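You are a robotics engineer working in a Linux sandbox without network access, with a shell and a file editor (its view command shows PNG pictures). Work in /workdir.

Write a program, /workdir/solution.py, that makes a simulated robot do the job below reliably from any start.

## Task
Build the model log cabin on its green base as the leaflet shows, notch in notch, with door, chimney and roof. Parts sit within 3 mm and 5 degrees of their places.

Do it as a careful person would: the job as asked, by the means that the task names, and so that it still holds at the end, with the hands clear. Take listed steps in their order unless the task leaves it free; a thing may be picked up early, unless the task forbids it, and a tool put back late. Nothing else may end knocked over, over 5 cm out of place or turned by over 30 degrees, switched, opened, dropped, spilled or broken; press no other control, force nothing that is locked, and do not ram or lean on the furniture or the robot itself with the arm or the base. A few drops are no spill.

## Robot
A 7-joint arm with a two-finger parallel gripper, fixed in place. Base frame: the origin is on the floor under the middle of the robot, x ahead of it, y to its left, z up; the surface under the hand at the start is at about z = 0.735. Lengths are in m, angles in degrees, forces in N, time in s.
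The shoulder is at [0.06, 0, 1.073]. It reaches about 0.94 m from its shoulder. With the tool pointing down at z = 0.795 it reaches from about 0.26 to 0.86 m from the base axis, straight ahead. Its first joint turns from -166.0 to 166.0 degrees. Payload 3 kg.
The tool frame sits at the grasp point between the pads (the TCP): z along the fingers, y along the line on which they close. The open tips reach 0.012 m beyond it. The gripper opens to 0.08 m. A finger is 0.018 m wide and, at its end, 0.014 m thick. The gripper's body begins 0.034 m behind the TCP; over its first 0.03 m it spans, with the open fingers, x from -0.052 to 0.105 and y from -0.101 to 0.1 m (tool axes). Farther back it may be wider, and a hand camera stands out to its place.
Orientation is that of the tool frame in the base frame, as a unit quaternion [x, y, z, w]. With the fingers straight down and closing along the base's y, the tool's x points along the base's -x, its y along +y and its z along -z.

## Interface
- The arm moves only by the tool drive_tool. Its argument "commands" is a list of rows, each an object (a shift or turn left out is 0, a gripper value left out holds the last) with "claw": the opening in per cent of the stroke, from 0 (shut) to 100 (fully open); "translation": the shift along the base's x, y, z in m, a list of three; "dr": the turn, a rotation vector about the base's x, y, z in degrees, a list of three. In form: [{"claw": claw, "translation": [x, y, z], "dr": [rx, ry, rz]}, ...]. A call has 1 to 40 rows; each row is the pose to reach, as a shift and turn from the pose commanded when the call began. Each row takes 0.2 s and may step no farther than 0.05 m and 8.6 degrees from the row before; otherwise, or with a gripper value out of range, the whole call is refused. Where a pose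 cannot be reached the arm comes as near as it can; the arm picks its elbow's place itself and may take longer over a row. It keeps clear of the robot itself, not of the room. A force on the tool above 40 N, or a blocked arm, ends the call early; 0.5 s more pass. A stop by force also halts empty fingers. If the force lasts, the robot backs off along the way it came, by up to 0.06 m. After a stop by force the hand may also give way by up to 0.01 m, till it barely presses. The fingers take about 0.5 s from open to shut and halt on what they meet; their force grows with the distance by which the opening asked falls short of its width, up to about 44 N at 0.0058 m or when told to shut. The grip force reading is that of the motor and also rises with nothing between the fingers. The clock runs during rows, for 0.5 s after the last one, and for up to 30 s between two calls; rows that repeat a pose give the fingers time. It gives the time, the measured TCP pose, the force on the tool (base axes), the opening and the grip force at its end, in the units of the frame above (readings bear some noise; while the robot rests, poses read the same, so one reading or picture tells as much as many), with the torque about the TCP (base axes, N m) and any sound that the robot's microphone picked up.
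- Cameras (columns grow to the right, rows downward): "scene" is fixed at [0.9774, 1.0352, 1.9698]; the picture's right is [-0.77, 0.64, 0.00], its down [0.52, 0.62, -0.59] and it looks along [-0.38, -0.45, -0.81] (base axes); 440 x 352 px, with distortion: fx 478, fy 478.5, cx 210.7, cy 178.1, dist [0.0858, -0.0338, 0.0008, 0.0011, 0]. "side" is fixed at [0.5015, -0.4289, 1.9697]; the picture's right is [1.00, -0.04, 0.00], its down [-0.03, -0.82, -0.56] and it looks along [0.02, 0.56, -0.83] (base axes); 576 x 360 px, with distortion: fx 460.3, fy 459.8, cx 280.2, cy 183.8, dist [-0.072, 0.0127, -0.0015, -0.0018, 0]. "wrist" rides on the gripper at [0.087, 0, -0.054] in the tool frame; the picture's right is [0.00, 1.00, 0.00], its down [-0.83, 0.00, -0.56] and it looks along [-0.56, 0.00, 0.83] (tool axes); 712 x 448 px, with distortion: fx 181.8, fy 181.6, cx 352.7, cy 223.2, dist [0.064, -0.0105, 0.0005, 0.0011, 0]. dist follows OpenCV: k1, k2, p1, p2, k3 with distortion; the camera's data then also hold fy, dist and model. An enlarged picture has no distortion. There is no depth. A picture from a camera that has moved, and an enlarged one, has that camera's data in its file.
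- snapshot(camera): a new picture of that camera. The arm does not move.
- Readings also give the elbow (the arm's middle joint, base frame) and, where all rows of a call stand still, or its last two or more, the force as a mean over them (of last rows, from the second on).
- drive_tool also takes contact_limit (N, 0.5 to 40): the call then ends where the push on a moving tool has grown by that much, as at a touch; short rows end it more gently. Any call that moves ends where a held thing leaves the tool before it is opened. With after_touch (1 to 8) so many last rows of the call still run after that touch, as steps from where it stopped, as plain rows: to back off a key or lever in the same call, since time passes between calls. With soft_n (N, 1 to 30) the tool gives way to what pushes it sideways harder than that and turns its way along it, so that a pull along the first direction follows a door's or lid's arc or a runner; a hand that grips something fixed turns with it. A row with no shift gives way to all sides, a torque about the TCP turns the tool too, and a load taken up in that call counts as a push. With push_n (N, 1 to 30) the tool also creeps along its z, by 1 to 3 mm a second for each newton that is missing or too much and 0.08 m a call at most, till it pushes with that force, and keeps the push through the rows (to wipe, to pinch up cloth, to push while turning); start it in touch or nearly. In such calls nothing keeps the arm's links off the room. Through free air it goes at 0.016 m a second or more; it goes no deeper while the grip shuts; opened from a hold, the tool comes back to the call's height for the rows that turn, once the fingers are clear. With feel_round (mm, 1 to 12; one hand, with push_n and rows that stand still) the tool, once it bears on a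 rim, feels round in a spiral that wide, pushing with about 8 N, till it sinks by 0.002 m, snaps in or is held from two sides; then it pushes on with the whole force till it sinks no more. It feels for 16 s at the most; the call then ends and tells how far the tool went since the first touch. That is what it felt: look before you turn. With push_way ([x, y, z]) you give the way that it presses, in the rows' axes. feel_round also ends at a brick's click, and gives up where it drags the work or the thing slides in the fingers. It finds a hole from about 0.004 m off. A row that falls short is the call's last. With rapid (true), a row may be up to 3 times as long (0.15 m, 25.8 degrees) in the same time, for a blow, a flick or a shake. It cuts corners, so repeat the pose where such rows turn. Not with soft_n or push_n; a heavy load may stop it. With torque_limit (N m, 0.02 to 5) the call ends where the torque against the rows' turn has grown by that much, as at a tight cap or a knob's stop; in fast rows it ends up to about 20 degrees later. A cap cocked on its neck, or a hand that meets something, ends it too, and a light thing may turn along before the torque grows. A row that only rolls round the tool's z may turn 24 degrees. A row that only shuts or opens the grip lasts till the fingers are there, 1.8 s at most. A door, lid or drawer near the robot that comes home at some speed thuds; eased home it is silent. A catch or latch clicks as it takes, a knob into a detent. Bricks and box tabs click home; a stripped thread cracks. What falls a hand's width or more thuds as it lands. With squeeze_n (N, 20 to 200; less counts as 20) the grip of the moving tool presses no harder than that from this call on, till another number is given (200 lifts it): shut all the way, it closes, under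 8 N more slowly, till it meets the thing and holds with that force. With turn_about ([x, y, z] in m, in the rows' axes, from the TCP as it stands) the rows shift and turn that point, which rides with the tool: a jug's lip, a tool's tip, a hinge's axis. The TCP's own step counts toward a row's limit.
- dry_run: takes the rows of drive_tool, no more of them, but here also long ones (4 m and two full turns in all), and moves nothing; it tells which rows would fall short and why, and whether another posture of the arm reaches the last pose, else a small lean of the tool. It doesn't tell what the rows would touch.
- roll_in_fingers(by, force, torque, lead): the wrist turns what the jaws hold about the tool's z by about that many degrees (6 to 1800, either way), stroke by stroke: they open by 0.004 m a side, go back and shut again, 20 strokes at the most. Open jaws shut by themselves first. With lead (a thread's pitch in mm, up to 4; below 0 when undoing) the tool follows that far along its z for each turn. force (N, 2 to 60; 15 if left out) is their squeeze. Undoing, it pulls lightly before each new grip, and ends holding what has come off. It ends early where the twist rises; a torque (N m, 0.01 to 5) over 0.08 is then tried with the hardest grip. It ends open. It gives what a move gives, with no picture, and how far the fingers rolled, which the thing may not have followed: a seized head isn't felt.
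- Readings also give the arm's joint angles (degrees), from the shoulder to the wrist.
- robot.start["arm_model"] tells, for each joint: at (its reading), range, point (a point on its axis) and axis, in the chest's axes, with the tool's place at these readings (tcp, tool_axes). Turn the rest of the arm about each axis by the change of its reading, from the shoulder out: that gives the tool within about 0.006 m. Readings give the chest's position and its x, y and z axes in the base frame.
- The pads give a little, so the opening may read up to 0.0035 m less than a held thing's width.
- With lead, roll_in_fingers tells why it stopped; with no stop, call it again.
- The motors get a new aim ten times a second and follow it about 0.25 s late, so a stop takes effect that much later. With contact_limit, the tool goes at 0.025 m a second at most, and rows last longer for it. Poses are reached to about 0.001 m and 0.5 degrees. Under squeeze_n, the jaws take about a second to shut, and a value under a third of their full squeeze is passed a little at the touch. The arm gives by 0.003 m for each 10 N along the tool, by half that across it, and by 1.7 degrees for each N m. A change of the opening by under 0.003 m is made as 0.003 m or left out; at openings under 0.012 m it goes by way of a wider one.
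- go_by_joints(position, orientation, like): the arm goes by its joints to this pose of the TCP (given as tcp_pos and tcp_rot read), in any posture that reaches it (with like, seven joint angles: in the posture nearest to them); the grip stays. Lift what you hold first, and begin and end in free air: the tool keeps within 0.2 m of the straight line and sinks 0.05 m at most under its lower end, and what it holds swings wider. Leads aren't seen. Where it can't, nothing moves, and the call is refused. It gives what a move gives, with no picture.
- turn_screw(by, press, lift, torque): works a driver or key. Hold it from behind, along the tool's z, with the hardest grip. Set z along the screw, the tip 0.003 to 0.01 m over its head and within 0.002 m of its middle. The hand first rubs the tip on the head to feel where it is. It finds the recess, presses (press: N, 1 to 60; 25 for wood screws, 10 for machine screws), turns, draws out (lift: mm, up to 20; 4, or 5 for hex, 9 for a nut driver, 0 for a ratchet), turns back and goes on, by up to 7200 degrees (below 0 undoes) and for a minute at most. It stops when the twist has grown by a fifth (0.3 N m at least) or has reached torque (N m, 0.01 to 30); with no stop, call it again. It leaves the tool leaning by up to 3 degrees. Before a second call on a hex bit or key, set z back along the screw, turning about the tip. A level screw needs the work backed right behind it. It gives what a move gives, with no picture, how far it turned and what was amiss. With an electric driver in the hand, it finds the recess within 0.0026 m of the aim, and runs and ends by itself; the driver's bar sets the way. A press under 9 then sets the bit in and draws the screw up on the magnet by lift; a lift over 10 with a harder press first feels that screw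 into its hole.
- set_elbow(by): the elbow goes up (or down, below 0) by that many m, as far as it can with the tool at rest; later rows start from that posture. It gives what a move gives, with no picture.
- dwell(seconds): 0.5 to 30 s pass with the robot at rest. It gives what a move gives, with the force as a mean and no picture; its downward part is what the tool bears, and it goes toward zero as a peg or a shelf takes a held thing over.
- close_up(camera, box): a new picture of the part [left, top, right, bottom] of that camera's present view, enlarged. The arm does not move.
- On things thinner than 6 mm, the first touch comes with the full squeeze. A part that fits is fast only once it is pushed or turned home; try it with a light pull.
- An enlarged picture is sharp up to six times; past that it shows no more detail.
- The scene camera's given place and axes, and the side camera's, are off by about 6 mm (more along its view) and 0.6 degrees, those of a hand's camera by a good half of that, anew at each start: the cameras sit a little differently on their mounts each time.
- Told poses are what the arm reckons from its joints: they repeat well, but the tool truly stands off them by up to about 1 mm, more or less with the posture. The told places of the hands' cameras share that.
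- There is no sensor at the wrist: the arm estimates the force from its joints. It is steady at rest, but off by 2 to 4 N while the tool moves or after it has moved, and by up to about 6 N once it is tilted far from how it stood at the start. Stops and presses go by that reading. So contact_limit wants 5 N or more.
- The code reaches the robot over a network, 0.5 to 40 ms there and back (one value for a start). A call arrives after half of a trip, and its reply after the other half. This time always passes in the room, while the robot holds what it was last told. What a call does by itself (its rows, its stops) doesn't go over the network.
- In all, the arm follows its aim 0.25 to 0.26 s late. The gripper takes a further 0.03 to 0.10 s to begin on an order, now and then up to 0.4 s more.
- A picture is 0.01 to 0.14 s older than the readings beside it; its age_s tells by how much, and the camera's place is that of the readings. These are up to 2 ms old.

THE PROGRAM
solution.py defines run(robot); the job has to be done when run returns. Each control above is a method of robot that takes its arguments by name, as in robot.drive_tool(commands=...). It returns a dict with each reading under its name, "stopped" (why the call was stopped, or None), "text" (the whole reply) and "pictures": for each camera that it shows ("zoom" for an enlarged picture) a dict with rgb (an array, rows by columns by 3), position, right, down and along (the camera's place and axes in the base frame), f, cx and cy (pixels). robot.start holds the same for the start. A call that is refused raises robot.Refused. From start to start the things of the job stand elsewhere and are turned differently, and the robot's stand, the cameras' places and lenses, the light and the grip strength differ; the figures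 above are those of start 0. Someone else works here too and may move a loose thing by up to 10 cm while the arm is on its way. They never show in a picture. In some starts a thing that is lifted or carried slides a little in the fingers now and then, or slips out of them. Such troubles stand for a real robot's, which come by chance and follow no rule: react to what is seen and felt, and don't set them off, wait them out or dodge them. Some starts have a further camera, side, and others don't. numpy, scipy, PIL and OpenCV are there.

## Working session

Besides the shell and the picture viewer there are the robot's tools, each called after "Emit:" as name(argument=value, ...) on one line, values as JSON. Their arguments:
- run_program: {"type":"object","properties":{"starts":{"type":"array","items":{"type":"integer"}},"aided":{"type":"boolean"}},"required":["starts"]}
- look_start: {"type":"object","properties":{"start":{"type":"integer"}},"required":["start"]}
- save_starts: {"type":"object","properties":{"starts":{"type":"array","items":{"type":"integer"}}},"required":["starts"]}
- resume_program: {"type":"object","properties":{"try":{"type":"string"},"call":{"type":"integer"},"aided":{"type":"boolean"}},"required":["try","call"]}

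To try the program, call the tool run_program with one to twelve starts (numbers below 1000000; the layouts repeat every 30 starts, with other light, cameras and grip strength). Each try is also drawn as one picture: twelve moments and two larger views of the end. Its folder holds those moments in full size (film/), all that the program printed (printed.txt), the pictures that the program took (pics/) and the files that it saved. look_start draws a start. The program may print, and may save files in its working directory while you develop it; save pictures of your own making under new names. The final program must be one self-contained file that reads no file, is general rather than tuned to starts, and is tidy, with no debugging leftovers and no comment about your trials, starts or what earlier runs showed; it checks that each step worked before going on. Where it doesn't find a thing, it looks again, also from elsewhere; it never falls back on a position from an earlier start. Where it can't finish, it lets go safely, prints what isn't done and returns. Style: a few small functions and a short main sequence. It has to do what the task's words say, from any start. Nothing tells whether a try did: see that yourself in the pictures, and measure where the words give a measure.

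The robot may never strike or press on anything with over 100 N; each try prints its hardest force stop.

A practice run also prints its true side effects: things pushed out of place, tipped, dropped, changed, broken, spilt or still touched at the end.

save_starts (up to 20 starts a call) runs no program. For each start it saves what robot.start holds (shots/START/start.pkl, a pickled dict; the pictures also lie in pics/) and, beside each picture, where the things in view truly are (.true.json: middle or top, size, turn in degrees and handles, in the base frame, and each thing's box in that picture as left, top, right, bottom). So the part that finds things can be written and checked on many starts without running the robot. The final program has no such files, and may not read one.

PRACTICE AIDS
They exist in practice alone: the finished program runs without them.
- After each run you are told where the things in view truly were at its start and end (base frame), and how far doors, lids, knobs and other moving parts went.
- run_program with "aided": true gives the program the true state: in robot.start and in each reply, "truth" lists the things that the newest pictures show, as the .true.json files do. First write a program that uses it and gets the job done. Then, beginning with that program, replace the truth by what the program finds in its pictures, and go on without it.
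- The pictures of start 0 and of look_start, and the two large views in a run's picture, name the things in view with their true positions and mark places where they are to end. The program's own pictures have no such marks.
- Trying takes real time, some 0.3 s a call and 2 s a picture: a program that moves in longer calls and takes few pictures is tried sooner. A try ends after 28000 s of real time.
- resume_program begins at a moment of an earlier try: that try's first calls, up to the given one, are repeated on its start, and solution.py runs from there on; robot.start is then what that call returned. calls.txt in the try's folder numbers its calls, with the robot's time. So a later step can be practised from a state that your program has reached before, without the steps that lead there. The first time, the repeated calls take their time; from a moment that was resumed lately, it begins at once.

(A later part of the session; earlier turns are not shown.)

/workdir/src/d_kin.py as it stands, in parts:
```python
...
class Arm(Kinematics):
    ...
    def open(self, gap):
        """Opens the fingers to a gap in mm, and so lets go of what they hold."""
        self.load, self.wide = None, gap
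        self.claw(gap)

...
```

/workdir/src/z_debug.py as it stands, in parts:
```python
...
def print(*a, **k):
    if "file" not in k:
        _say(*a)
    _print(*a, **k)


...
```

```bash
cd /workdir && ls runs/065_start244 runs/065_start244/film && ls runs/065_start244/pics | wc -l && tail -230 runs/065_start244/calls.txt | cut -c1-200 | head -120
```

```text
runs/065_start244:
calls.txt
film
film.png
pics
printed.txt
solution.py

runs/065_start244/film:
00_0s.png
01_34s.png
02_99s.png
03_133s.png
04_184s.png
05_237s.png
06_337s.png
07_421s.png
08_589s.png
09_747s.png
10_1000s.png
11_1076s.png
328
382 629.9 s close_up
383 633.3 s drive_tool
384 634.9 s go_by_joints
385 636.5 s go_by_joints
386 636.5 s close_up
387 641.4 s go_by_joints
388 643.8 s go_by_joints
389 645.5 s drive_tool
390 645.5 s close_up
391 646.8 s drive_tool
392 649.0 s drive_tool
393 649.9 s drive_tool
394 650.8 s drive_tool
395 652.3 s drive_tool
396 653.6 s drive_tool
397 655.4 s drive_tool
398 659.5 s go_by_joints
399 659.6 s close_up
400 664.5 s go_by_joints
401 665.4 s drive_tool
402 665.5 s close_up
403 669.6 s go_by_joints
404 671.3 s go_by_joints
405 671.4 s close_up
406 674.3 s go_by_joints
407 675.8 s go_by_joints
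408 675.8 s close_up
409 675.9 s close_up
410 677.4 s go_by_joints
411 678.7 s go_by_joints
412 680.1 s go_by_joints
413 680.2 s close_up
414 680.2 s close_up
415 681.7 s go_by_joints
416 682.9 s go_by_joints
417 682.9 s close_up
418 683.0 s close_up
419 708.6 s go_by_joints
420 710.4 s go_by_joints
421 710.4 s close_up
422 715.9 s go_by_joints
423 716.9 s drive_tool
424 716.9 s close_up
425 725.5 s go_by_joints
426 727.3 s drive_tool
427 727.3 s close_up
428 729.4 s drive_tool
429 731.5 s drive_tool
430 732.7 s drive_tool
431 733.6 s drive_tool
432 735.0 s drive_tool
433 736.4 s drive_tool
434 738.2 s drive_tool
435 741.9 s go_by_joints
436 741.9 s close_up
437 747.0 s go_by_joints
438 747.9 s drive_tool
439 747.9 s close_up
440 752.1 s go_by_joints
441 754.4 s go_by_joints
442 754.4 s close_up
443 758.5 s drive_tool
444 761.0 s go_by_joints
445 763.4 s go_by_joints
446 765.1 s drive_tool
447 765.1 s close_up
448 768.5 s go_by_joints
449 769.5 s drive_tool
450 769.5 s close_up
451 772.3 s drive_tool
452 772.3 s close_up
453 773.6 s drive_tool
454 775.7 s drive_tool
455 776.8 s drive_tool
456 777.8 s drive_tool
457 779.2 s drive_tool
458 780.4 s drive_tool
459 782.2 s drive_tool
460 786.0 s go_by_joints
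461 786.0 s close_up
462 790.8 s go_by_joints
463 791.8 s drive_tool
464 791.8 s close_up
465 795.3 s drive_tool
466 796.9 s go_by_joints
467 798.6 s go_by_joints
468 798.6 s close_up
469 802.0 s drive_tool
470 804.2 s go_by_joints
471 806.5 s go_by_joints
472 808.2 s drive_tool
473 808.2 s close_up
474 811.0 s drive_tool
475 811.9 s drive_tool
476 812.0 s close_up
477 814.9 s drive_tool
478 814.9 s close_up
479 816.1 s drive_tool
480 818.3 s drive_tool
481 819.7 s drive_tool
482 820.7 s drive_tool
483 821.6 s drive_tool
484 822.8 s drive_tool
485 824.5 s drive_tool
486 828.3 s go_by_joints
487 828.3 s close_up
488 833.1 s go_by_joints
489 833.2 s close_up
490 837.1 s go_by_joints
491 838.8 s go_by_joints
492 838.9 s close_up
493 842.1 s drive_tool
494 844.4 s go_by_joints
495 846.7 s go_by_joints
496 848.5 s drive_tool
497 848.5 s close_up
498 849.8 s drive_tool
499 851.9 s drive_tool
500 853.1 s drive_tool
501 854.0 s drive_tool
```

View /workdir/runs/065_start244/film.png

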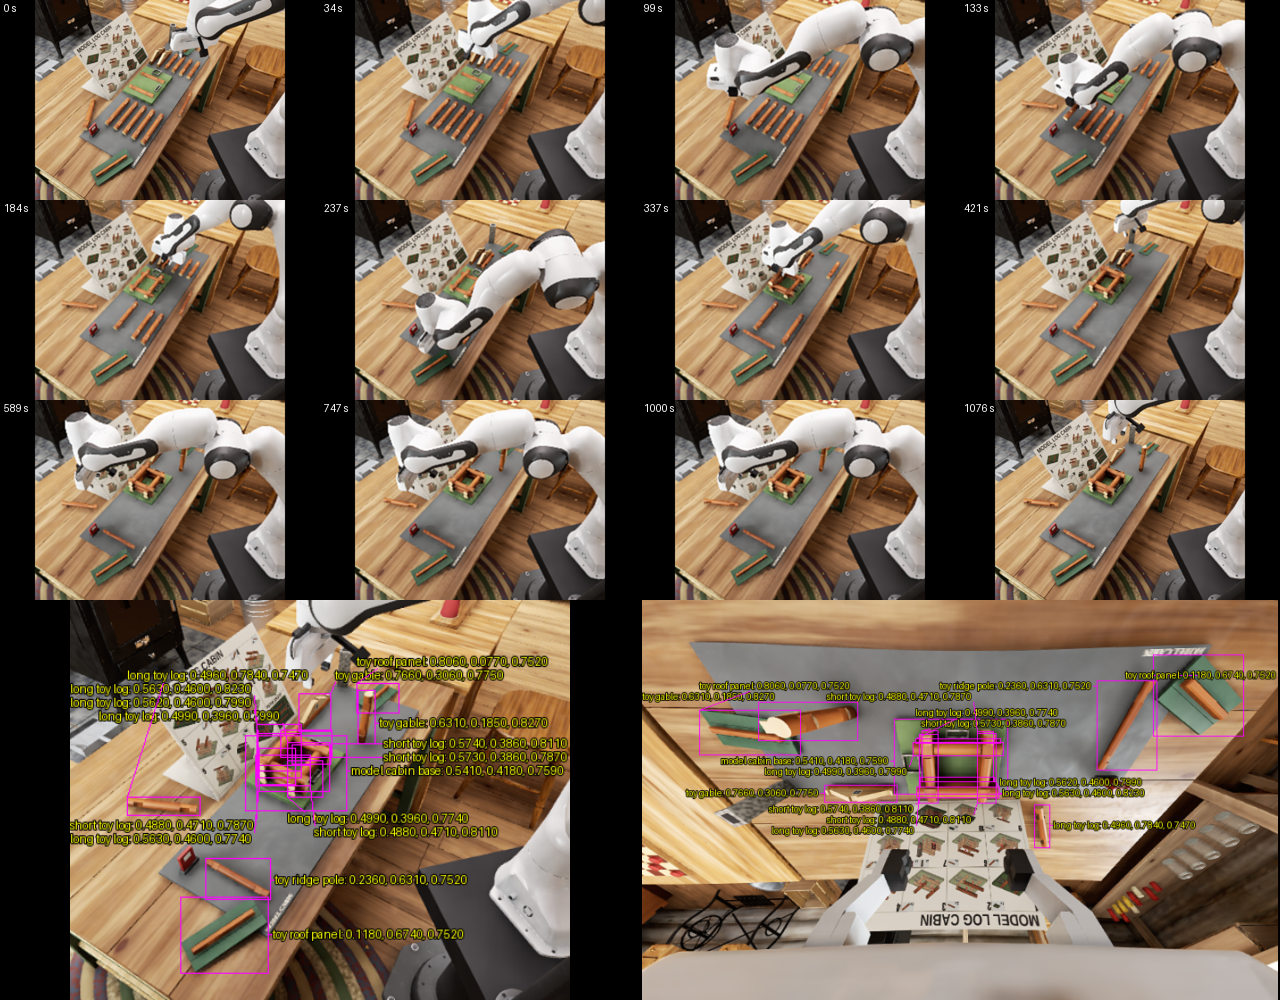

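```bash
cd /workdir && cat > tmp/m.py <<'E'
import glob,sys
from PIL import Image, ImageDraw
run=sys.argv[1]
ds=sorted(glob.glob(f'runs/{run}_start*'))
W=Image.new('RGB',(4*440,3*352))
for i,d in enumerate(ds):
    f=sorted(glob.glob(d+'/pics/*.png'))[-1]
    im=Image.open(f).convert('RGB'); im.thumbnail((440,352))
    ImageDraw.Draw(im).text((4,4),d[-3:],fill=(255,255,0))
    W.paste(im,((i%4)*440,(i//4)*352))
W.save('tmp/ends.png')
W=Image.new('RGB',(4*440,3*352))
for i,d in enumerate(ds):
    f=sorted(glob.glob(d+'/film/*.png'))[-1]
    im=Image.open(f).convert('RGB'); print(im.size,end=' ')
    w,h=im.size
    im=im.crop((w*0.2,h*0.15,w*0.75,h*0.7)).resize((440,352),Image.LANCZOS)
    ImageDraw.Draw(im).text((4,4),d[-3:],fill=(255,255,0))
    W.paste(im,((i%4)*440,(i//4)*352))
W.save('tmp/ends2.png')
E
python tmp/m.py 065
```

```text
(640, 400) (640, 400) (640, 400) (640, 400) (640, 400) (640, 400) (640, 400) (640, 400) (640, 400) (640, 400) (640, 400) (640, 400) 
```

View /workdir/tmp/ends2.png

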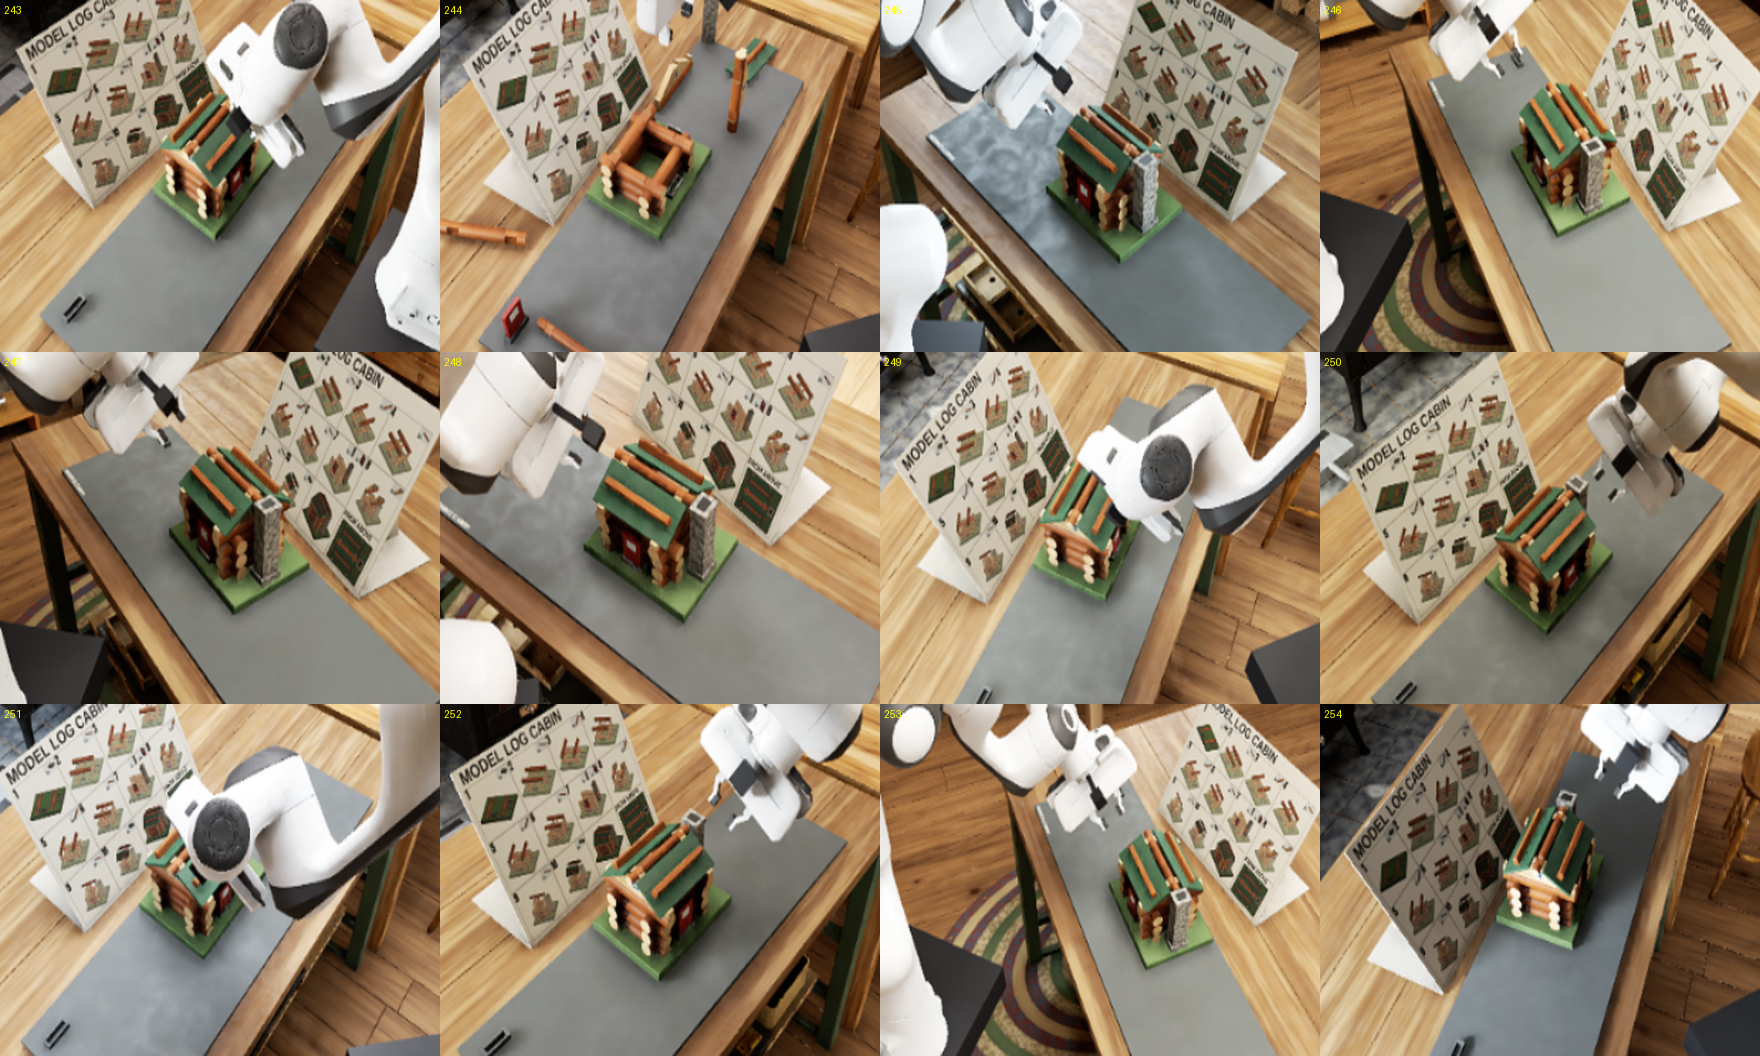

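```bash
cd /workdir && cat src/f_plan.py src/d_kin.py
```

```text
# ---------------------------------------------------------------- Planning

# By how many mm the fingers may open wider than a part, the best first.
TAKING, LEAVING = np.array([16, 10, 7]), np.array([20, 10, 5])
EXTREMES = np.vstack([PALM.corners[:4], CAMERA.corners[:8]])


def clear(movers, things, floor, margin=1.5 * MM):
    """Whether the moving shapes keep a margin to the things and the table."""
    return (all(apply(T, shape.corners)[:, 2].min() > floor + margin for shape, T in movers)
            and not any(touches(*mover, *thing, margin) for mover in movers for thing in things))


def wobbly(part):
    """Whether a part is a gable that stands on its round foot."""
    return part[0] is GABLE and part[1][2, 2] > 0.9


def hand_at(T, gap):
    return [(fingers(round(gap)), T), (PALM, T), (CAMERA, T)]


def arm_clear(arm, site, joints, things):
    """Whether the forearm and the wrist, taken as a row of balls, keep off the things and the table."""
    (tool, points, axes), radius = arm.forward(joints), 0.065 if site.stuck else 0.08
    balls = np.vstack([np.linspace(points[3], points[4], 6), points[4] + np.outer((1, -1), (0.12 - radius) * axes[5]),
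                       (tool @ shift(z=-200))[:3, 3]])
    return balls[:, 2].min() > site.floor + 0.09 and all(
        shape.distance(apply(inv(T), balls)).min() > (0.08 if shape is EASEL else radius)
        for shape, T in things if shape is EASEL or T[2, 3] + 2 * shape.radius + radius > balls[:, 2].min())


@functools.cache
def grips(shape):
    """Every way to hold a part: the tool's poses in the part's frame, the widths held and how awkward each is."""
    ways = [(pose(y=pitch) @ shift(z=-depth), depth / 15) for pitch in range(0, 360, 15) for depth in (4, 8)]
    rows = [(at @ way, width, risk + cost) for at, width, risk in PINCHES[shape] for way, cost in ways]
    poses, widths, awkward = (np.array(column) for column in zip(*rows, *TIP_GRIPS.get(shape, ())))
    return np.vstack([poses, poses @ pose(z=180)]), np.tile(widths, 2), np.tile(awkward, 2)


def strain(arm, site, T, limit):
    """How awkward tool poses are for the arm; infinite where they lean past the limit or are plainly impossible."""
    lean = np.degrees(np.arccos(np.clip(-T[..., 2, 2], -1, 1)))
    twist = abs(arm.bearings(T)[1] - arm.limits[6].mean())
    wrist = (T @ shift(z=-207))[..., :3, 3] - arm.shoulder
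    cramp = np.maximum(0.335 - norm(wrist[..., :2], axis=-1), 0)
    lowest = T[..., 2, 3] + (T[..., 2, :3] @ EXTREMES.T).min(-1)
    possible = (lean < limit) & (norm(wrist, axis=-1) < arm.span) & (lowest > site.floor)
    return np.where(possible, lean / 40 + (twist / np.pi) ** 4 + 20 * cramp, np.inf)


def handy(joints, T, bend=17):
    """Whether the arm has a posture with the elbow up and the wrist so bent that small moves need no great turns."""
    if joints is None:
        return False
    elbow, forearm, wrist = abs(np.degrees(joints[[2, 4, 5]]))
    return elbow < 35 and (wrist > bend or forearm < 25 and T[2, 2] < -0.95)


def opening(arm, site, T, gaps, others, own=(), margin=1.5 * MM):
    """The first of the gaps with which the hand has room to come to a pose and to leave it, or None.
    It keeps well off the mat's edge, since a nudge to the mat topples what stands on it."""
    def room(tool, gap, things=(*own, *others, (APRON, site.mat))):
        return clear(hand_at(tool, gap), things, site.floor, margin)

    def reached(joints):
        return handy(joints, T, 5 if site.stuck else 17) and arm_clear(arm, site, joints, others)

    gaps = np.minimum(gaps, 80)
    joints = arm.solve(T) if room(T, gaps[-1]) else None
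    if (not reached(joints) or not all(reached(arm.solve(away, joints)) for away in (T @ shift(z=-HOVER), shift(z=LIFT) @ T))
            or not all(room(shift(z=rise) @ T, gaps[-1], others) for rise in (10, 25, LIFT))):
        return None
    return next((gap for gap in gaps if all(room(T @ shift(z=-back), gap) for back in range(0, HOVER + 1, 10))), None)


def release_gap(arm, site, goal):
    """The gap with which the part in the hand can be let go at a pose, or None."""
    tool, gaps = goal @ inv(arm.load[1]), arm.width + LEAVING
    return (opening(arm, site, tool, gaps[:2], site.things(), margin=2.5 * MM)
            or opening(arm, site, tool, gaps[1:], site.things(), margin=0))


Plan = collections.namedtuple("Plan", "cost part tool gap grip width")
Goal = collections.namedtuple("Goal", "pose cost useful", defaults=[0, lambda: True])


def choose_grips(arm, site, part, choices, short=0, swivel=0):
    """For each list of goals, the easiest way to take a part such that it can be set at one of them, or None.
    The fingers may stop short by some mm, or come down askew by some degrees and swivel the part as they shut.
    At first they keep well off standing gables; the more setbacks there have been, the more is left to chance."""
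    @functools.cache
    def taking(k):
        free = not swivel or clear([(shape, shift(z=3) @ takes[k] @ inv(poses[k]))], others, site.floor, 0)
        return free and opening(arm, site, takes[k], widths[k] + abs(swivel) + TAKING, others, [part])

    def choose(goals):
        tools = np.array([goal.pose for goal in goals])[:, None] @ poses
        costs = np.add.outer([goal.cost for goal in goals], effort) + strain(arm, site, tools, limit)
        for j, k in zip(*np.unravel_index(np.argsort(costs, axis=None)[:np.isfinite(costs).sum()], costs.shape)):
            if (taking(k) and opening(arm, site, tools[j, k], widths[k] + LEAVING, others, [(shape, goals[j].pose)])
                    and goals[j].useful()):
                return Plan(costs[j, k], part, takes[k], taking(k), poses[k], widths[k])
        return None

    (shape, T), others, limit = part, site.things(part), LEANS[part[0]] + 15 * site.stuck
    others += [(GABLE, other[1] @ shift(y=y, z=3)) for other in site.loose for y in (-3.5, 3.5)
               if wobbly(other) and other is not part and not site.setbacks]
    poses, widths, awkward = grips(shape)
    poses = poses @ shift(z=-short)
    takes = T @ poses
    takes[:, :3, :3] = pose(z=swivel)[:3, :3] @ takes[:, :3, :3]
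    chance = np.random.default_rng(site.setbacks).random(len(poses)) * (site.setbacks // 2) / 2
    effort = awkward + strain(arm, site, takes, limit) + chance
    poses, widths, takes, effort = (column[np.isfinite(effort)] for column in (poses, widths, takes, effort))
    return map(choose, choices)


def free_places(site, shape, rest):
    """Goals on the mat, well away from the cabin and the edges, where a part that rests in this way has most room.
    Logs had best lie crosswise, so that they cannot roll off the front."""
    mat, outline, places, chosen = site.mat, apply(resting(shape, rest), shape.point[::10]), [], []
    others = cKDTree(np.vstack([apply(T, other.point[::4])[:, :2] for other, T in site.things() if other is not MAT]))
    ways = [pose(z=yaw) for yaw in range(0, 180, 90 if shape in (*LOGS, CHIMNEY) else 30)]
    for way in ways:
        bounds = (MAT.high - abs(apply(way, outline)).max(0))[:2] / MM - 15
        bounds -= 35 * abs(way[:2, 1]) * (shape in LOGS) + np.array([0, 40]) * (shape is GABLE)
        for x, y in itertools.product(*(np.linspace(-r, r, int(r / 5) + 1) for r in bounds.clip(0))):
            T = mat @ shift(x, y, 9) @ way
            room = others.query(apply(T, outline)[:, :2])[0].min() / MM
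            if abs((inv(site.base) @ T)[0, 3]) > 225 * MM and room > 15:
                places.append(Goal(T, 40 / room + abs(y) / 200 + abs(way[0, 0]) * (shape in LOGS)))
    for place in sorted(places, key=lambda place: place.cost):
        if len(chosen) < 3 * len(ways) and not any(near(place.pose, other.pose, 70, 20) for other in chosen):
            chosen.append(place)
    return [Goal(T @ pose(z=half_turn) @ resting(shape, rest), cost)
            for T, cost, _ in chosen for half_turn in (0, 180)[:1 + (rest is not UPRIGHT)]]


def seatings(site, shape, seat):
    """Lists of poses in which a part may be let go into its seat, the best first. Where the arm cannot lean
    enough, a panel is set on its upper edge and tips on to the slope, and a log is laid in still rolled."""
    T = site.base @ seat
    if shape is PANEL:
        return [twins(shape, T @ shift(y=36 + tilt / 8) @ pose(x=-tilt) @ shift(y=-35)) for tilt in range(0, 29, 7)]
    rolls = np.array([0, 15, 30, 45, 60] if shape in LOGS else [0])
    rises = shape.high[1] * (np.cos(np.radians(60 - rolls)) - 0.5)
    return [[twin for x in {roll, -roll} for twin in twins(shape, T @ pose((0, 0, rise), x=x))]
            for roll, rise in zip(rolls, rises)]


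def destinations(arm, site, shape, seat):
    """Lists of goals to bring a part to, the best first: its seat, then free places on the mat in each way to rest.
    Of those, the ones from which it can be brought on to a better goal come first."""
    def leads_on(place, better):
        return functools.cache(lambda: any(choose_grips(arm, site, (shape, place), better)))

    def laid(places, roll):
        return [Goal(twin, *rest) for T, *rest in places for x in {roll, -roll} for twin in twins(shape, T @ pose(x=x))]

    seats = [] if seat is None else [[Goal(T) for T in poses] for poses in seatings(site, shape, seat)]
    yield from seats
    better = seats[:4]
    for rest in SETTINGS[shape]:
        if places := free_places(site, shape, rest):
            choices = [[Goal(T, cost, leads_on(T, better)) for T, cost, _ in places], places] if seats else [places]
            yield from itertools.starmap(laid, itertools.product(choices, range(0, 91 if shape in LOGS else 1, 15)))
            better = [*better, laid(places, 0)]


def choose_part(arm, site, parts, seat):
    """The plan for that one of the like parts which is easiest to bring nearer to the seat, or None. They go from
    the mat's middle outward, each making way for the next. But logs that may tip off its edge go first, and
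    so do those on which a standing gable may topple."""
    def cost(plan):
        (shape, T), y = plan.part, site.spot(plan.part)[1]
        tipping = abs(T[2, 0]) > 0.03 or abs(y - MAT.low[1]) < 6 * MM
        urgent = shape in LOGS and (tipping or any(map(wobbly, site.neighbours(plan.part, 0.035))))
        return plan.cost + 10 * min(abs(y), 0.15) + 1.5 * (y > 0) - 5 * urgent

    shape = parts[0][0]
    for knack in [(short, 0) for short in SHORTS[shape]] + [(0, swivel) for swivel in (15, -15, 30, -30)]:
        for plans in zip(*[choose_grips(arm, site, part, destinations(arm, site.without(part), shape, seat), *knack) for part in parts]):
            if any(plans):
                return min(filter(None, plans), key=cost)
    return None


def choose_goal(arm, site, seat):
    """The best pose to which the part in the hand can be brought."""
    shape, held = arm.load
    for goals in destinations(arm, site, shape, seat):
        tools = np.array([goal.pose for goal in goals]) @ inv(held)
        costs = strain(arm, site, tools, LEANS[shape] + 20) + [goal.cost for goal in goals]
        for k in np.argsort(costs)[:np.isfinite(costs).sum()]:
            if release_gap(arm, site, goals[k].pose) and goals[k].useful():
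                return goals[k].pose
    raise Trouble(f"there is no place for the {NAMES[shape]}")


def hemmed_in(part, walls):
    """Whether these walls leave the hand little room straight over a part's middle."""
    poses, widths, awkward = grips(part[0])
    tools, widths = part[1] @ poses[awkward < 0.6], widths[awkward < 0.6]
    plain = np.flatnonzero(tools[:, 2, 2] < min(tools[:, 2, 2].min() + 0.001, -0.9))
    return len(plain) > 0 and not any(clear(hand_at(tools[k], widths[k] + 10), walls, 0, 7 * MM) for k in plain)


def has_room(arm, site, T, margin):
    """Whether the hand and its load would keep clear of everything at a pose."""
    movers = hand_at(T, arm.gap) + ([(arm.load[0], T @ arm.load[1])] if arm.load else [])
    return clear(movers, site.things(), site.floor, margin)


def crossing(arm, site, a, b, margin):
    """Whether the arm and its load keep clear of everything while the joints go from a to b."""
    span = norm((arm.forward(a)[0] - arm.forward(b)[0])[:3, 3]) + 0.12 * abs(a - b).max()
    return all(has_room(arm, site, arm.forward(joints)[0], margin) and arm_clear(arm, site, joints, site.things())
               for joints in np.linspace(a, b, int(span / 0.015) + 2))


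def find_route(arm, site, goal):
    """A free way for the hand and its load: straight up, across by the joints and straight down.
    Gives the pose at the top, the joint angles at the stages of the crossing and the margin that it keeps."""
    def climb(T, joints, height):
        while T[2, 3] < height - MM:
            higher = pose((0, 0, min(0.01, height - T[2, 3]))) @ T
            if (solved := arm.solve(higher, joints)) is None:
                break
            T, joints = higher, solved
        return T, joints

    def inland(T, height, by):
        outward = (T[:3, 3] - arm.shoulder) * [1, 1, 0]
        return pose(unit(outward) * max(-by, 0.32 - norm(outward)) + (0, 0, max(0, height - T[2, 3]))) @ T

    def stages(a, b):
        span = max(norm((arm.forward(a)[0] - arm.forward(b)[0])[:3, 3]), 0.25 * abs(a - b)[:6].max())
        return np.linspace(a, b, int(span / 0.25) + 2)[1:]

    last = arm.solve(goal)
    detours = sorted(itertools.product((0, 0.02, 0.04, 0.07, 0.11, 0.16, 0.24, 0.33), (0, 0.06, 0.15)), key=sum)
    for margin, (rise, back) in itertools.product((10 * MM, 3 * MM), detours):
        height = min(max(arm.T[2, 3], goal[2, 3]), site.floor + 0.2) + rise
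        up, first = climb(arm.T, arm.joints, height)
        between = [arm.solve(inland(T, height, back)) for T in (arm.T, goal) if back]
        if last is not None and all(joints is not None for joints in between):
            legs = list(itertools.pairwise([first, *between, climb(goal, last, height)[1]]))
            if all(crossing(arm, site, *leg, margin) for leg in legs):
                return up, np.vstack([stages(*leg) for leg in legs]), margin
    raise Trouble("there is no free way")


def follow(arm, site, up, stages, margin):
    """Follows a route. The arm picks its own posture, so each stage is checked from where the joints truly are.
    Gives whether it got through."""
    if not near(arm.T, up, 3, 1):
        arm.move(up)
    for joints in stages:
        if not crossing(arm, site, arm.joints, joints, 0.6 * margin):
            return False
        if not (arm.load and arm.glide(joints)):
            arm.swing(joints)
    return True


def travel(arm, site, goal):
    """Takes the hand to a pose by a free way."""
    if not near(arm.T, goal, 20, 8) and not any(follow(arm, site, *find_route(arm, site, goal)) for _ in range(5)):
        raise Trouble("the arm does not keep to its way")
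    if not near(arm.T, goal, 3, 1):
        arm.move(goal)


def overlook(arm, site, point, height, yaw):
    """Brings the hand about that high over a point, with the camera looking toward the yaw."""
    outward = unit((point - arm.shoulder) * [1, 1, 0])
    for aside, back, rise in itertools.product((0, 60, -60), (0, 0.06, -0.06, 0.12, 0.18, 0.25), (0, 0.08, 0.16)):
        T = pose(point - back * outward + (0, 0, height + rise), y=180, z=yaw + aside)
        if arm.solve(T) is not None and has_room(arm, site, T, 20 * MM):
            return travel(arm, site, T)
    raise Trouble("a place cannot be looked at")


# ---------------------------------------------------------------- Moving

class Trouble(Exception):
    """A step did not work as planned. The place, if there is one, is worth a look."""

    def __init__(self, text, place=None):
        super().__init__(text)
        self.place = place


class Kinematics:
    """The arm's joints as the robot describes them at the start."""

    def __init__(self, start):
        model = start["arm_model"]
        self.zero, self.limits = np.radians(model["at"]), np.radians(model["range"]) + [0.06, -0.06]
        self.limits[3] = 0.6, self.limits[3, 1] + 0.04
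        self.points = np.array(model["point"]) + start["chest position"]
        self.axes = unit(np.array(model["axis"]))
        self.tool = pose(np.array(model["tcp"]) + start["chest position"])
        self.tool[:3, :3] = Rotation.from_matrix(np.transpose(model["tool_axes"])).as_matrix()
        self.shoulder = self.points[0]
        self.span = norm(np.diff(self.points[[1, 3, 4]], axis=0), axis=1).sum() + 0.088

    def forward(self, joints):
        """The tool's pose, and a point on and the direction of each joint's axis."""
        T, points, axes = np.eye(4), [], []
        for point, axis, angle in zip(self.points, self.axes, joints - self.zero):
            points.append(apply(T, point))
            axes.append(T[:3, :3] @ axis)
            T[:3, :3] = T[:3, :3] @ cv2.Rodrigues(axis * angle)[0]
            T[:3, 3] += points[-1] - apply(T, point)
        return T @ self.tool, np.array(points), np.array(axes)

    def bearings(self, T):
        """About where the first and the last joint stand for tool poses."""
        heading = np.arctan2(T[..., 1, 3] - self.shoulder[1], T[..., 0, 3] - self.shoulder[0])
        lowest = self.limits[6].mean() - np.pi
        return heading, (heading - np.arctan2(-T[..., 0, 1], T[..., 1, 1]) - lowest) % (2 * np.pi) + lowest

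    def solve(self, goal, joints=None):
        """Joint angles with the elbow up (or near those given) that put the tool at a pose, or None."""
        if joints is None:
            heading, twist = self.bearings(goal)
            joints = np.array([heading, 0.4, 0, 1.9, 0, 0.8, twist])
        for count in range(30):
            T, points, axes = self.forward(joints)
            miss = np.r_[goal[:3, 3] - T[:3, 3], 0.3 * cv2.Rodrigues(goal[:3, :3] @ T[:3, :3].T)[0][:, 0]]
            if norm(miss) < 0.3 * MM and count > 3:
                return joints
            J = np.hstack([np.cross(axes, T[:3, 3] - points), 0.3 * axes]).T
            back = J.T @ inv(J @ J.T + 1e-5 * np.eye(6))
            ease = -joints * [0, 0, 0.5, 0, 0.1, 0, 0] * (count < 12)
            step = back @ (miss - J @ ease) + ease
            joints = np.clip(joints + step / max(1, abs(step).max() / 0.4), *self.limits.T)
        return None


class Arm(Kinematics):
    """The robot's controls, with the last readings."""

    def __init__(self, robot):
        super().__init__(robot.start)
        self.robot, self.mount, self.tint = robot, np.eye(4), 1
        self.read(robot.start)
        self.load, self.width, self.empty, self.wide = None, 0, 0, self.gap
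        self.lens = robot.start["pictures"]["wrist"]
        self.eye = inv(self.T) @ camera_pose(self.lens)

    def read(self, reply):
        self.T = pose(reply["tcp_pos"])
        self.T[:3, :3] = Rotation.from_quat(reply["tcp_rot"]).as_matrix()
        self.joints, self.gap = np.radians(reply["joint angles"]), reply["finger_gap"] / MM
        return reply["stopped"]

    def call(self, control, **arguments):
        """Runs a control. Gives the reason if it was stopped."""
        try:
            stopped = self.read(control(**arguments))
        except self.robot.Refused as refusal:
            raise Trouble(f"the robot refused a move: {refusal}") from None
        if self.load and (self.gap < self.empty or "left the tool" in (stopped or "")):
            shape, self.load = self.load[0], None
            raise Trouble(f"the {NAMES[shape]} slipped out of the fingers")
        return stopped

    def drive(self, poses, **options):
        """Goes through poses, one in each row, and rests at the last. Gives the reason if it was stopped."""
        rows = [{"translation": (T - self.T)[:3, 3].tolist(), "dr": turn(self.T, T).tolist()} for T in [*poses, poses[-1]]]
        return self.call(self.robot.drive_tool, commands=rows, **options)

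    def reach(self, goal, stride=0.03, **options):
        """Goes straight toward a pose. Gives the reason if it was stopped."""
        return self.drive(straight(self.T, goal, stride), **options)

    def move(self, goal, **options):
        """Goes straight to a pose."""
        for _ in range(2):
            if stopped := self.reach(goal, **options):
                raise Trouble(stopped)
            if near(self.T, goal, 3, 2):
                return
        raise Trouble("the arm fell short")

    def glide(self, joints):
        """Goes slowly along the way that the joints would take, so that a part that drops does not roll far.
        Gives whether it arrived. It does not set out where the elbow has to change its place."""
        def way(count):
            return [self.forward(q)[0] for q in np.linspace(self.joints, joints, count + 1)]

        rows = sum(max(norm((b - a)[:3, 3]) / 0.011, norm(turn(a, b)) / 4) for a, b in itertools.pairwise(way(20)))
        if rows > 60 or abs(self.joints - joints)[2] > 0.5:
            return False
        if stopped := self.drive(way(min(int(rows) + 1, 39))[1:]):
            raise Trouble(stopped)
        return near(self.T, self.forward(joints)[0], 5, 3)

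    def swing(self, joints):
        """Goes by the joints."""
        goal = self.forward(joints)[0]
        stopped = self.call(self.robot.go_by_joints, position=goal[:3, 3].tolist(), like=np.degrees(joints).tolist(),
                            orientation=Rotation.from_matrix(goal[:3, :3]).as_quat().tolist())
        if stopped:
            raise Trouble(stopped)

    def claw(self, gap):
        """Drives the fingers to a gap in mm."""
        if abs(gap - self.gap) > 1:
            self.call(self.robot.drive_tool, commands=[{"claw": min(gap / 0.8, 100)}])

    def open(self, gap):
        """Opens the fingers to a gap in mm, and so lets go of what they hold."""
        self.load, self.wide = None, gap
        self.claw(gap)

    def grip(self, shape, held, width):
        """Shuts the fingers on a part of that width; on a log only just, so that they don't shoot it off if it slips."""
        self.claw(width - 2.5 if shape in LOGS else 0)
        self.empty = width - (1.8 if shape in LOGS else 4)
        if not self.empty < self.gap < width + 3:
            raise Trouble(f"the fingers missed the {NAMES[shape]}")
        self.load, self.width = (shape, held), width

    def look(self, points):
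        """An enlarged view of the points, from the hand."""
        lens = self.lens
        local = apply(inv(self.T @ self.eye @ self.mount), points)
        flat = np.clip(local[:, :2] / np.maximum(local[:, 2:], 0.01), -1.8, 1.8)
        pixels = flat * lens["f"] * (1 + lens["dist"][0] * np.sum(flat ** 2, axis=1, keepdims=True))
        pixels, size = pixels + (lens["cx"], lens["cy"]), np.array(lens["rgb"].shape[1::-1])
        box = np.r_[np.clip(pixels.min(0) - 12, 0, size - 40), np.clip(pixels.max(0) + 12, 39, size - 1)]
        picture = self.robot.close_up(camera="wrist", box=box.astype(int).tolist())["pictures"]["zoom"]
        return View(picture, self.mount, [(fingers(round(self.gap)), self.T), (PALM, self.T @ shift(z=-2))], self.tint)
```

```bash
cd /workdir && cat src/b_kit.py; cat mkres.py; cat lib.py | head -80
```

```text
# ---------------------------------------------------------------- The kit (mm)

def socket(x, y, height):
    """A rim with a lead-in round an opening of the given half sizes."""
    def wall(inner, length):
        outline = [(0, 0), (4.3, 0), (4.3, height), (1.5, height), (0, height - 1.5)]
        return slab([(inner + u, z) for u, z in outline], 2 * length + 8.6)
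    return mirrored(wall(x, y), apply(pose(z=90), wall(y, x)))


@functools.cache
def fingers(gap):
    """The fingers in the tool's frame, opened by that many mm."""
    g = gap / 2
    return Shape(any=mirrored(
        block((-9, 9), (g, g + 14), (-5.6, 12)), block((-10.5, 10.5), (g + 13, g + 26), (-34, -22)),
        np.vstack([block((-9, 9), (g + 8, g + 15), [-5.6]), block((-10.5, 10.5), (g + 17, g + 26), [-22])])))


def fingertips(gap):
    """What the hand camera sees of the fingers' ends: dark pads on pale backs."""
    pad, back = (mirrored(block((-9, 9), np.add(span, gap / 2), (-5.6, 9))) for span in ((0, 9.5), (9.5, 13.5)))
    return Shape(grey=pad, any=back)


PALM = Shape(any=[np.vstack([block((-19, 19), (-101, 101), [-33]), block((-24, 24), (-106, 106), [-43]),
                             block((-34, 34), (-106, 106), (-75, -107))]),
                  block((-56, -29), (-17, 17), (-87, -42)), block((-48, 48), (-48, 48), (-170, -105))])
CAMERA = Shape(any=[block((70, 118), (-20, 20), (-90, -45)), block((30, 80), (-10, 10), (-107, -68))])
BASE = Shape(
    green=[bevelled((-105.3, 132.4), (-92, 92), (-18, 0), 1.6, 3.5)],
    log=mirrored(*moved(shift(x=60) @ pose(z=90), notched(75, 12, 45, 25.3, (0, 6), (0, 99)))),
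    grey=moved(shift(y=-67.1), socket(20.5, 4.5, 10)) + moved(shift(x=107.2), socket(15.5, 18.5, 12)))
MAT = Shape(grey=[block((-438, 438), (-148, 148), (0, 9)), *moved(shift(-392.5, 101.5, 9), socket(20.5, 4.5, 10))])
APRON = Shape(any=[block((-441, 441), (-151, 151), (0, 9))])
TABLE_TOP = Shape(any=[block((-605, 605), (-200, 500), (-9, 200))])
LEAFLET = Shape(grey=moved(shift(z=9) @ pose(x=-30), [block((-210, 210), (0, 1), (0, 297))]))
EASEL = Shape(any=moved(pose(z=90), [slab([(-10, 0), (147, 272), (155, 272), (200, 0)], 430)]))
LONG = Shape(log=notched(90, 12, 60, 25.4, (-6, 6)))
SHORT = Shape(log=notched(75, 12, 45, 25.4, (-6, 6)))
RIDGE = Shape(log=notched(85, 7.9, 60, 15.3, (-4.1, 4.1)))
GABLE = Shape(
    pale=notched(83, 11.8, 45, 25.4, (-6, 99)) + mirrored(
        slab([(8.6, 5), (75.3, 5), (75.3, 14.3), (8.6, 51.2)], 14.5), block((0, 8.6), (-7.25, 7.25), (5, 43.3)),
        slab([(75.3, 5), (83, 5), (83, 19.7), (77.8, 19.7), (75.3, 14.3)], 14.5)),
    any=[block((-9, 9), (-7.5, 7.5), (18.3, 36.6))])
GABLE.paint[(GABLE.point[:, 2] < 7 * MM) & (abs(GABLE.point[:, 0]) < 82.5 * MM)] = list(PAINTS).index("log")
PANEL = Shape(
    green=[block((-82.5, 82.5), (-35, 35), (0, 4.8))],
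    log=[bevelled((-70, 70), (-6, 6), (4.8, 17.8), 2, 2)],
    pale=mirrored(bevelled((41, 51), (-20, 20), (0, -6.2), 2.5, 3)))
DOOR = Shape(red=[block((-20, 20), (-4, 4), (0, 58))], any=[block((-10.3, 10.3), (-4.3, 4.3), (35.8, 50.2))])
CHIMNEY = Shape(grey=[block((-15, 15), (-18, 18), (0, 121.6)), block((-17, 17), (-20, 20), (121.6, 129))],
                any=[block((-9, 9), (-12, 12), (128, 129.2))])

NAMES = {LONG: "long log", SHORT: "short log", RIDGE: "ridge pole", GABLE: "gable", PANEL: "roof panel",
         DOOR: "door", CHIMNEY: "chimney"}
LOGS = LONG, SHORT, RIDGE
UPRIGHT, CROSSWISE = np.eye(4), pose(z=90)
SURFACE, HIGH = 0.735, 0.37
TABLE = -27
COURSE = 12.3
HOVER, LIFT = 60, 40

# The leaflet's steps: each part with its seat, measured from the middle of the cabin on top of the base.
STEPS = [
    *[(LONG, shift(y=45 * side, z=course * COURSE)) if course % 2 else
      (SHORT, shift(x=60 * side, z=course * COURSE) @ CROSSWISE) for course in range(1, 6) for side in (1, -1)],
    (CHIMNEY, shift(x=107.2)), (DOOR, shift(y=-67.1)),
    *[(GABLE, shift(x=60 * side, z=6 * COURSE) @ CROSSWISE) for side in (1, -1)],
    (RIDGE, shift(z=6 * COURSE + 47.4)),
    *[(PANEL, pose(z=side) @ shift(y=-44.2, z=6 * COURSE + 31.5) @ pose(x=28.95)) for side in (180, 0)]]


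@functools.cache
def cabin(steps):
    """The base with the parts of these steps, as one shape."""
    paints = collections.defaultdict(list)
    for shape, seat in [(BASE, UPRIGHT), *[STEPS[step] for step in steps]]:
        for name, solids in shape.paints.items():
            paints[name] += moved(seat, solids)
    return Shape(**paints)


def log_pinches(width, *offsets):
    return [(shift(x=x * side) @ pose(x=roll), width, x / 65)
            for x in offsets for side in (1, -1)[:1 + bool(x)] for roll in range(0, 180, 5)]


def tip_grips(x, z, width, rolls, *sideways):
    """Tool poses that pinch a low piece at +-x lengthwise with the fingertips at z, from above or leaning sideways."""
    return [(pose(x=roll) @ shift(x * side, 0, z) @ pose(z=way) @ shift(x=across) @ pose(y=180 + lean) @ shift(9, 0, -12), width, risk)
            for roll, side, way in itertools.product(rolls, (1, -1), (90, -90))
            for lean, across, risk in ((0, 9, 3.5), *sideways)]


# Where each part can be pinched: the middle between the pads, with y as the line of closing, the width
# and how unsure the hold is.
PINCHES = {
    LONG: log_pinches(23, 0, 18, 36.6, 46, 75, 83),
    SHORT: log_pinches(23, 0, 20, 31, 68),
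    RIDGE: log_pinches(15, 0, 20, 38, 50, 79),
    GABLE: [(shift(x=x, z=31 - abs(x) / 6), 14.5, abs(x) / 65) for x in (0, 20, -20, 36, -36, 46, -46)]
    + [(shift(x * side, y, top / 2 - 5.9) @ pose(x=90), top + 11.8, 1 + x / 130 + abs(y) / 6)
       for x, top in ((8.6, 51.2), (78, 19.7)) for side in (1, -1) for y in (0, 3, -3)],
    PANEL: [(shift(x=x, z=15), 12, abs(x) / 65) for x in (0, 25, -25, 50, -50)] + [(shift(x=x, z=2.4), 70, 4) for x in (70, -70)],
    DOOR: [(shift(y=y, z=z) @ way, width, abs(y) / 65 + (z < 48)) for y in (0, 4, -4, 9.5, -9.5)
           for z, way, width in ((48 + abs(y) / 2.4, CROSSWISE, 40), (10, CROSSWISE, 40), (29, pose(x=90), 58))]
    + [(shift(x=x, z=48), 8, 1) for x in (10, -10)],
    CHIMNEY: [(shift(z=z) @ way, width, ((105 - z) / 52) ** 2)
              for z in (105, 65, 20) for way, width in ((UPRIGHT, 36), (CROSSWISE, 30))]}

# Logs and gables can also be held with a finger in a notch, and an overturned panel by a cleat.
TIP_GRIPS = {
    LONG: tip_grips(81.35, 7.7, 17.3, (0, 180)),
    SHORT: tip_grips(66.35, 7.7, 17.3, (0, 180)),
    GABLE: tip_grips(70.35, 7.7, 25.3, [180], (85, -5, 3.5), (90, -6, 3.5), (85, -0.5, 3.8), (90, -1, 3.8)),
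    PANEL: tip_grips(46, 1.55, 10, [180], (15, 5, 4), (30, 3, 4.5))}

# How far the tool may lean from upright to take or set a part, in degrees.
LEANS = {shape: 42 if shape in LOGS else 62 for shape in NAMES} | {GABLE: 92}

# By how many mm the fingers may stop short of their usual hold where they have no room for it.
SHORTS = {shape: (0, 3) if shape in LOGS else (0,) for shape in NAMES} | {CHIMNEY: (0, 8)}

# The ways in which parts can rest on the table, the best to set them down in first.
RESTS = {shape: [UPRIGHT] for shape in NAMES} | {
    DOOR: [UPRIGHT, pose(x=90), pose(y=90)], CHIMNEY: [UPRIGHT, pose(x=90), pose(y=90)],
    GABLE: [pose(y=90), pose(x=96), UPRIGHT], PANEL: [UPRIGHT, pose(x=160)]}

# An overturned panel may also be stood on its end at such a slant that it tips the right way up.
SETTINGS = RESTS | {PANEL: [UPRIGHT, pose(y=45), pose(y=60), pose(y=75), pose(x=180)]}
# mkres.py RUN CALLS [exp.py]: solution.py that resumes at the snapshot taken at that call; no CALLS lists them
import sys,pickle,glob,base64
run=sys.argv[1]; snaps=pickle.load(open(f'runs/{run}/snaps.pkl','rb'))
if len(sys.argv)==2: print([(s['calls'],s['built']) for s in snaps if s['what']=='make room']); sys.exit()
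snap=[s for s in snaps if s['calls']<=int(sys.argv[2])][-1]
src=''.join(open(f).read() for f in sorted(glob.glob('src/*.py')))
src+=f'\n\nimport base64\n_SNAP=_pickle.loads(base64.b64decode({base64.b64encode(pickle.dumps(snap))!r}))\n'
src+=open(sys.argv[3]).read() if len(sys.argv)>3 else '''
def run(robot):
    arm, site = _restore(_Robot(robot), _SNAP)
    try:
        build(arm, site)
    except Trouble as e:
        print('Not done', e)
    withdraw(arm, site)
'''
open('solution.py','w').write(src); print(snap['calls'],snap['built'])
import sys,time,glob,os,pickle,warnings; warnings.simplefilter('ignore')
for f in sorted(glob.glob('/workdir/src/*.py')): exec(compile(open(f).read(),f,'exec'))
from dv import load; from mont import mont; from truthlib import truth
np.set_printoptions(suppress=True,linewidth=200)
NAME={globals()[k]:k for k in 'BASE MAT APRON LEAFLET EASEL LONG SHORT RIDGE GABLE PANEL DOOR CHIMNEY PALM CAMERA'.split()}
KIND={'long toy log':LONG,'short toy log':SHORT,'toy gable':GABLE,'toy roof panel':PANEL,'toy ridge pole':RIDGE,'toy chimney':CHIMNEY}
def show(T): return np.r_[T[:3,3]*1e3,Rotation.from_matrix(T[:3,:3]).as_euler('xyz',degrees=True)].round(1)
def start(s): return pickle.load(open(f'/workdir/shots/{s%30}/start.pkl','rb'))
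def wrist_view(p,s,mount=np.eye(4),gap=80):
    st=start(s); T=pose(st['tcp_pos']); T[:3,:3]=Rotation.from_quat(st['tcp_rot']).as_matrix()
    tool=camera_pose(p)@inv(inv(T)@camera_pose(st['pictures']['wrist']))
    v=View(p,mount,[(fingers(gap),tool),(PALM,tool@shift(z=-2))]); v.rgb=p['rgb']; v.tool=tool; return v
def draw(v,items,s=1,im=None,col=(255,255,0)):
    if im is None: im=cv2.resize(v.rgb[:,:,::-1],None,fx=s,fy=s,interpolation=cv2.INTER_CUBIC)
    for shape,T in items:
        i=v.visible(shape,T,[o for o in items if o[1] is not T])
        for p in v.project(apply(T,shape.point[i]))[0]: cv2.circle(im,tuple(np.round(((p+.5)*s-.5)*8).astype(int)),6,col,-1,cv2.LINE_AA,3)
    return im
def zooms(run): return [load(f) for f in sorted(glob.glob(f'/workdir/runs/{run}/pics/*zoom.png'),key=lambda p:(len(p),p))]
def truebase(s):
    b=[t for t in truth(s%30) if 'base' in t['name']][0]
    return pose((*b['centre'][:2],.762),z=b['yaw'])@pose((-.0135,0,0))

def getsite(s):
    f=sorted(glob.glob(f'/workdir/runs/*_start{s}/snaps.pkl')); f=[x for x in f if pickle.load(open(x,'rb'))[0]['built']==0]
    if not f: return pickle.load(open(f'/workdir/tmp/site_{s}.pkl','rb'))
    n=pickle.load(open(f[-1],'rb'))[0]; return n['base'],n['fixtures'],[(k,T) for _,k,T in n['loose']]

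def truesite(s,sign=1):
    B=truebase(s); S=Site(B); S.fixtures=[(MAT,B@shift(12,-49,TABLE)),(EASEL,B@shift(0,150,TABLE))]
    def drop(sh,T):
        p=apply(T,sh.point); return pose((0,0,np.max(S.ground(p)-p[:,2])))@T
    for t in truth(s%30):
        sh=KIND.get(t['name'])
        if sh is None or sh is CHIMNEY: continue
        roll=(t.get('tilt',0)+90)%180-90 if sh in LOGS else 0
        roll=roll if abs(roll)>8 else 0
        c=[drop(sh,pose((*t['centre'][:2],1),z=t['yaw'])@pose(y=b)@pose(x=a+roll*sign)) for b in np.arange(-8,8.1,.5) for a in (range(-14,15,2) if sh is PANEL else [0])] if t['centre'][2]<.755 or sh is PANEL else [drop(sh,pose((*t['centre'][:2],1),z=t['yaw'],x=roll*sign))]
        S.note(1,sh,min(c,key=lambda T:apply(T,sh.middle)[2]))
    S.note(1,DOOR,B@shift(-380,52,-18)); return S

def logged(run,n,gap=None):
    """view n of a run with logged camera pose, and its log entries"""
    L=pickle.load(open(f'/workdir/runs/{run}/log.pkl','rb')); p=load(sorted(glob.glob(f'/workdir/runs/{run}/pics/*zoom.png'),key=lambda p:(len(p),p))[n])
    sn=pickle.load(open(f'/workdir/runs/{run}/snaps.pkl','rb'))[0]
    v=View(p,sn['mount'],tint=sn.get('tint',1)); v.rgb=p['rgb']; v.tool=camera_pose(p)@inv(sn['eye'])
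    if gap: v.screens=[(fingers(gap),v.tool),(PALM,v.tool@shift(z=-2))]
    return v,[(tag,globals()[k],T) for tag,k,T,m,VT in L if m==n],sn

def snapsite(run,k=-1):
    sn=pickle.load(open(f'/workdir/runs/{run}/snaps.pkl','rb'))[k]
    S=Site(sn['base']); S.fixtures=[(globals()[n],T) for n,T in sn['fixtures']]; S.built=tuple(range(sn['built']))
    for sc,n,T in sn['loose']: S.note(sc,globals()[n],T)
    return S,sn
def zoomview(run,n,sn,gap=8):
    p=load(sorted(glob.glob(f'/workdir/runs/{run}/pics/*zoom.png'),key=lambda p:(len(p),p))[n])
    v=View(p,sn['mount'],tint=sn.get('tint',1)); v.rgb=p['rgb']; v.tool=camera_pose(p)@inv(sn['eye']); v.screens=[(fingers(gap),v.tool),(PALM,v.tool@shift(z=-2))]
    return v

def snaparm(sn):
    r=type('R',(),{})(); r.start=dict(start(0),**sn['start']); arm=Arm(r); arm.T,arm.joints=sn['T'],sn['joints']; return arm
def why(arm,S,part,limit=None,bend=17,swivel=0):
    """why the grips of a part fail"""
    shape,T0=part; poses,widths,awk=grips(shape); others=S.things(part); c=collections.Counter(); ex={}
    takes=T0@poses; takes[:,:3,:3]=pose(z=swivel)[:3,:3]@takes[:,:3,:3]; st=strain(arm,S,takes,limit or LEANS[shape])
    for k in np.flatnonzero(np.isfinite(st)):
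        T=takes[k]; g=min(80,widths[k]+7+abs(swivel)); hit=[NAME[o[0]] for o in (*others,part,(APRON,S.mat)) if not clear(hand_at(T,g),[o],0)]
        if not clear(hand_at(T,g),[],S.floor): r='floor'
        elif hit: r='hit '+hit[0]
        elif (q:=arm.solve(T)) is None: r='ik'
        elif not handy(q,T,bend): r='handy'
        elif not arm_clear(arm,S,q,others): r='arm'
        elif (b:=arm.solve(T@shift(z=-HOVER),q)) is None or not handy(b,T,bend): r='hover'
        elif (b:=arm.solve(shift(z=LIFT)@T,q)) is None or not handy(b,T,bend): r='lift'
        elif not opening(arm,S,T,[g],others,[part]): r='way'
        elif swivel and not clear([(shape,shift(z=3)@T@inv(poses[k]))],others,S.floor,0): r='sweep'
        else: r='ok'
        c[r]+=1; ex.setdefault(r,[]).append(k)
    return c,ex
```

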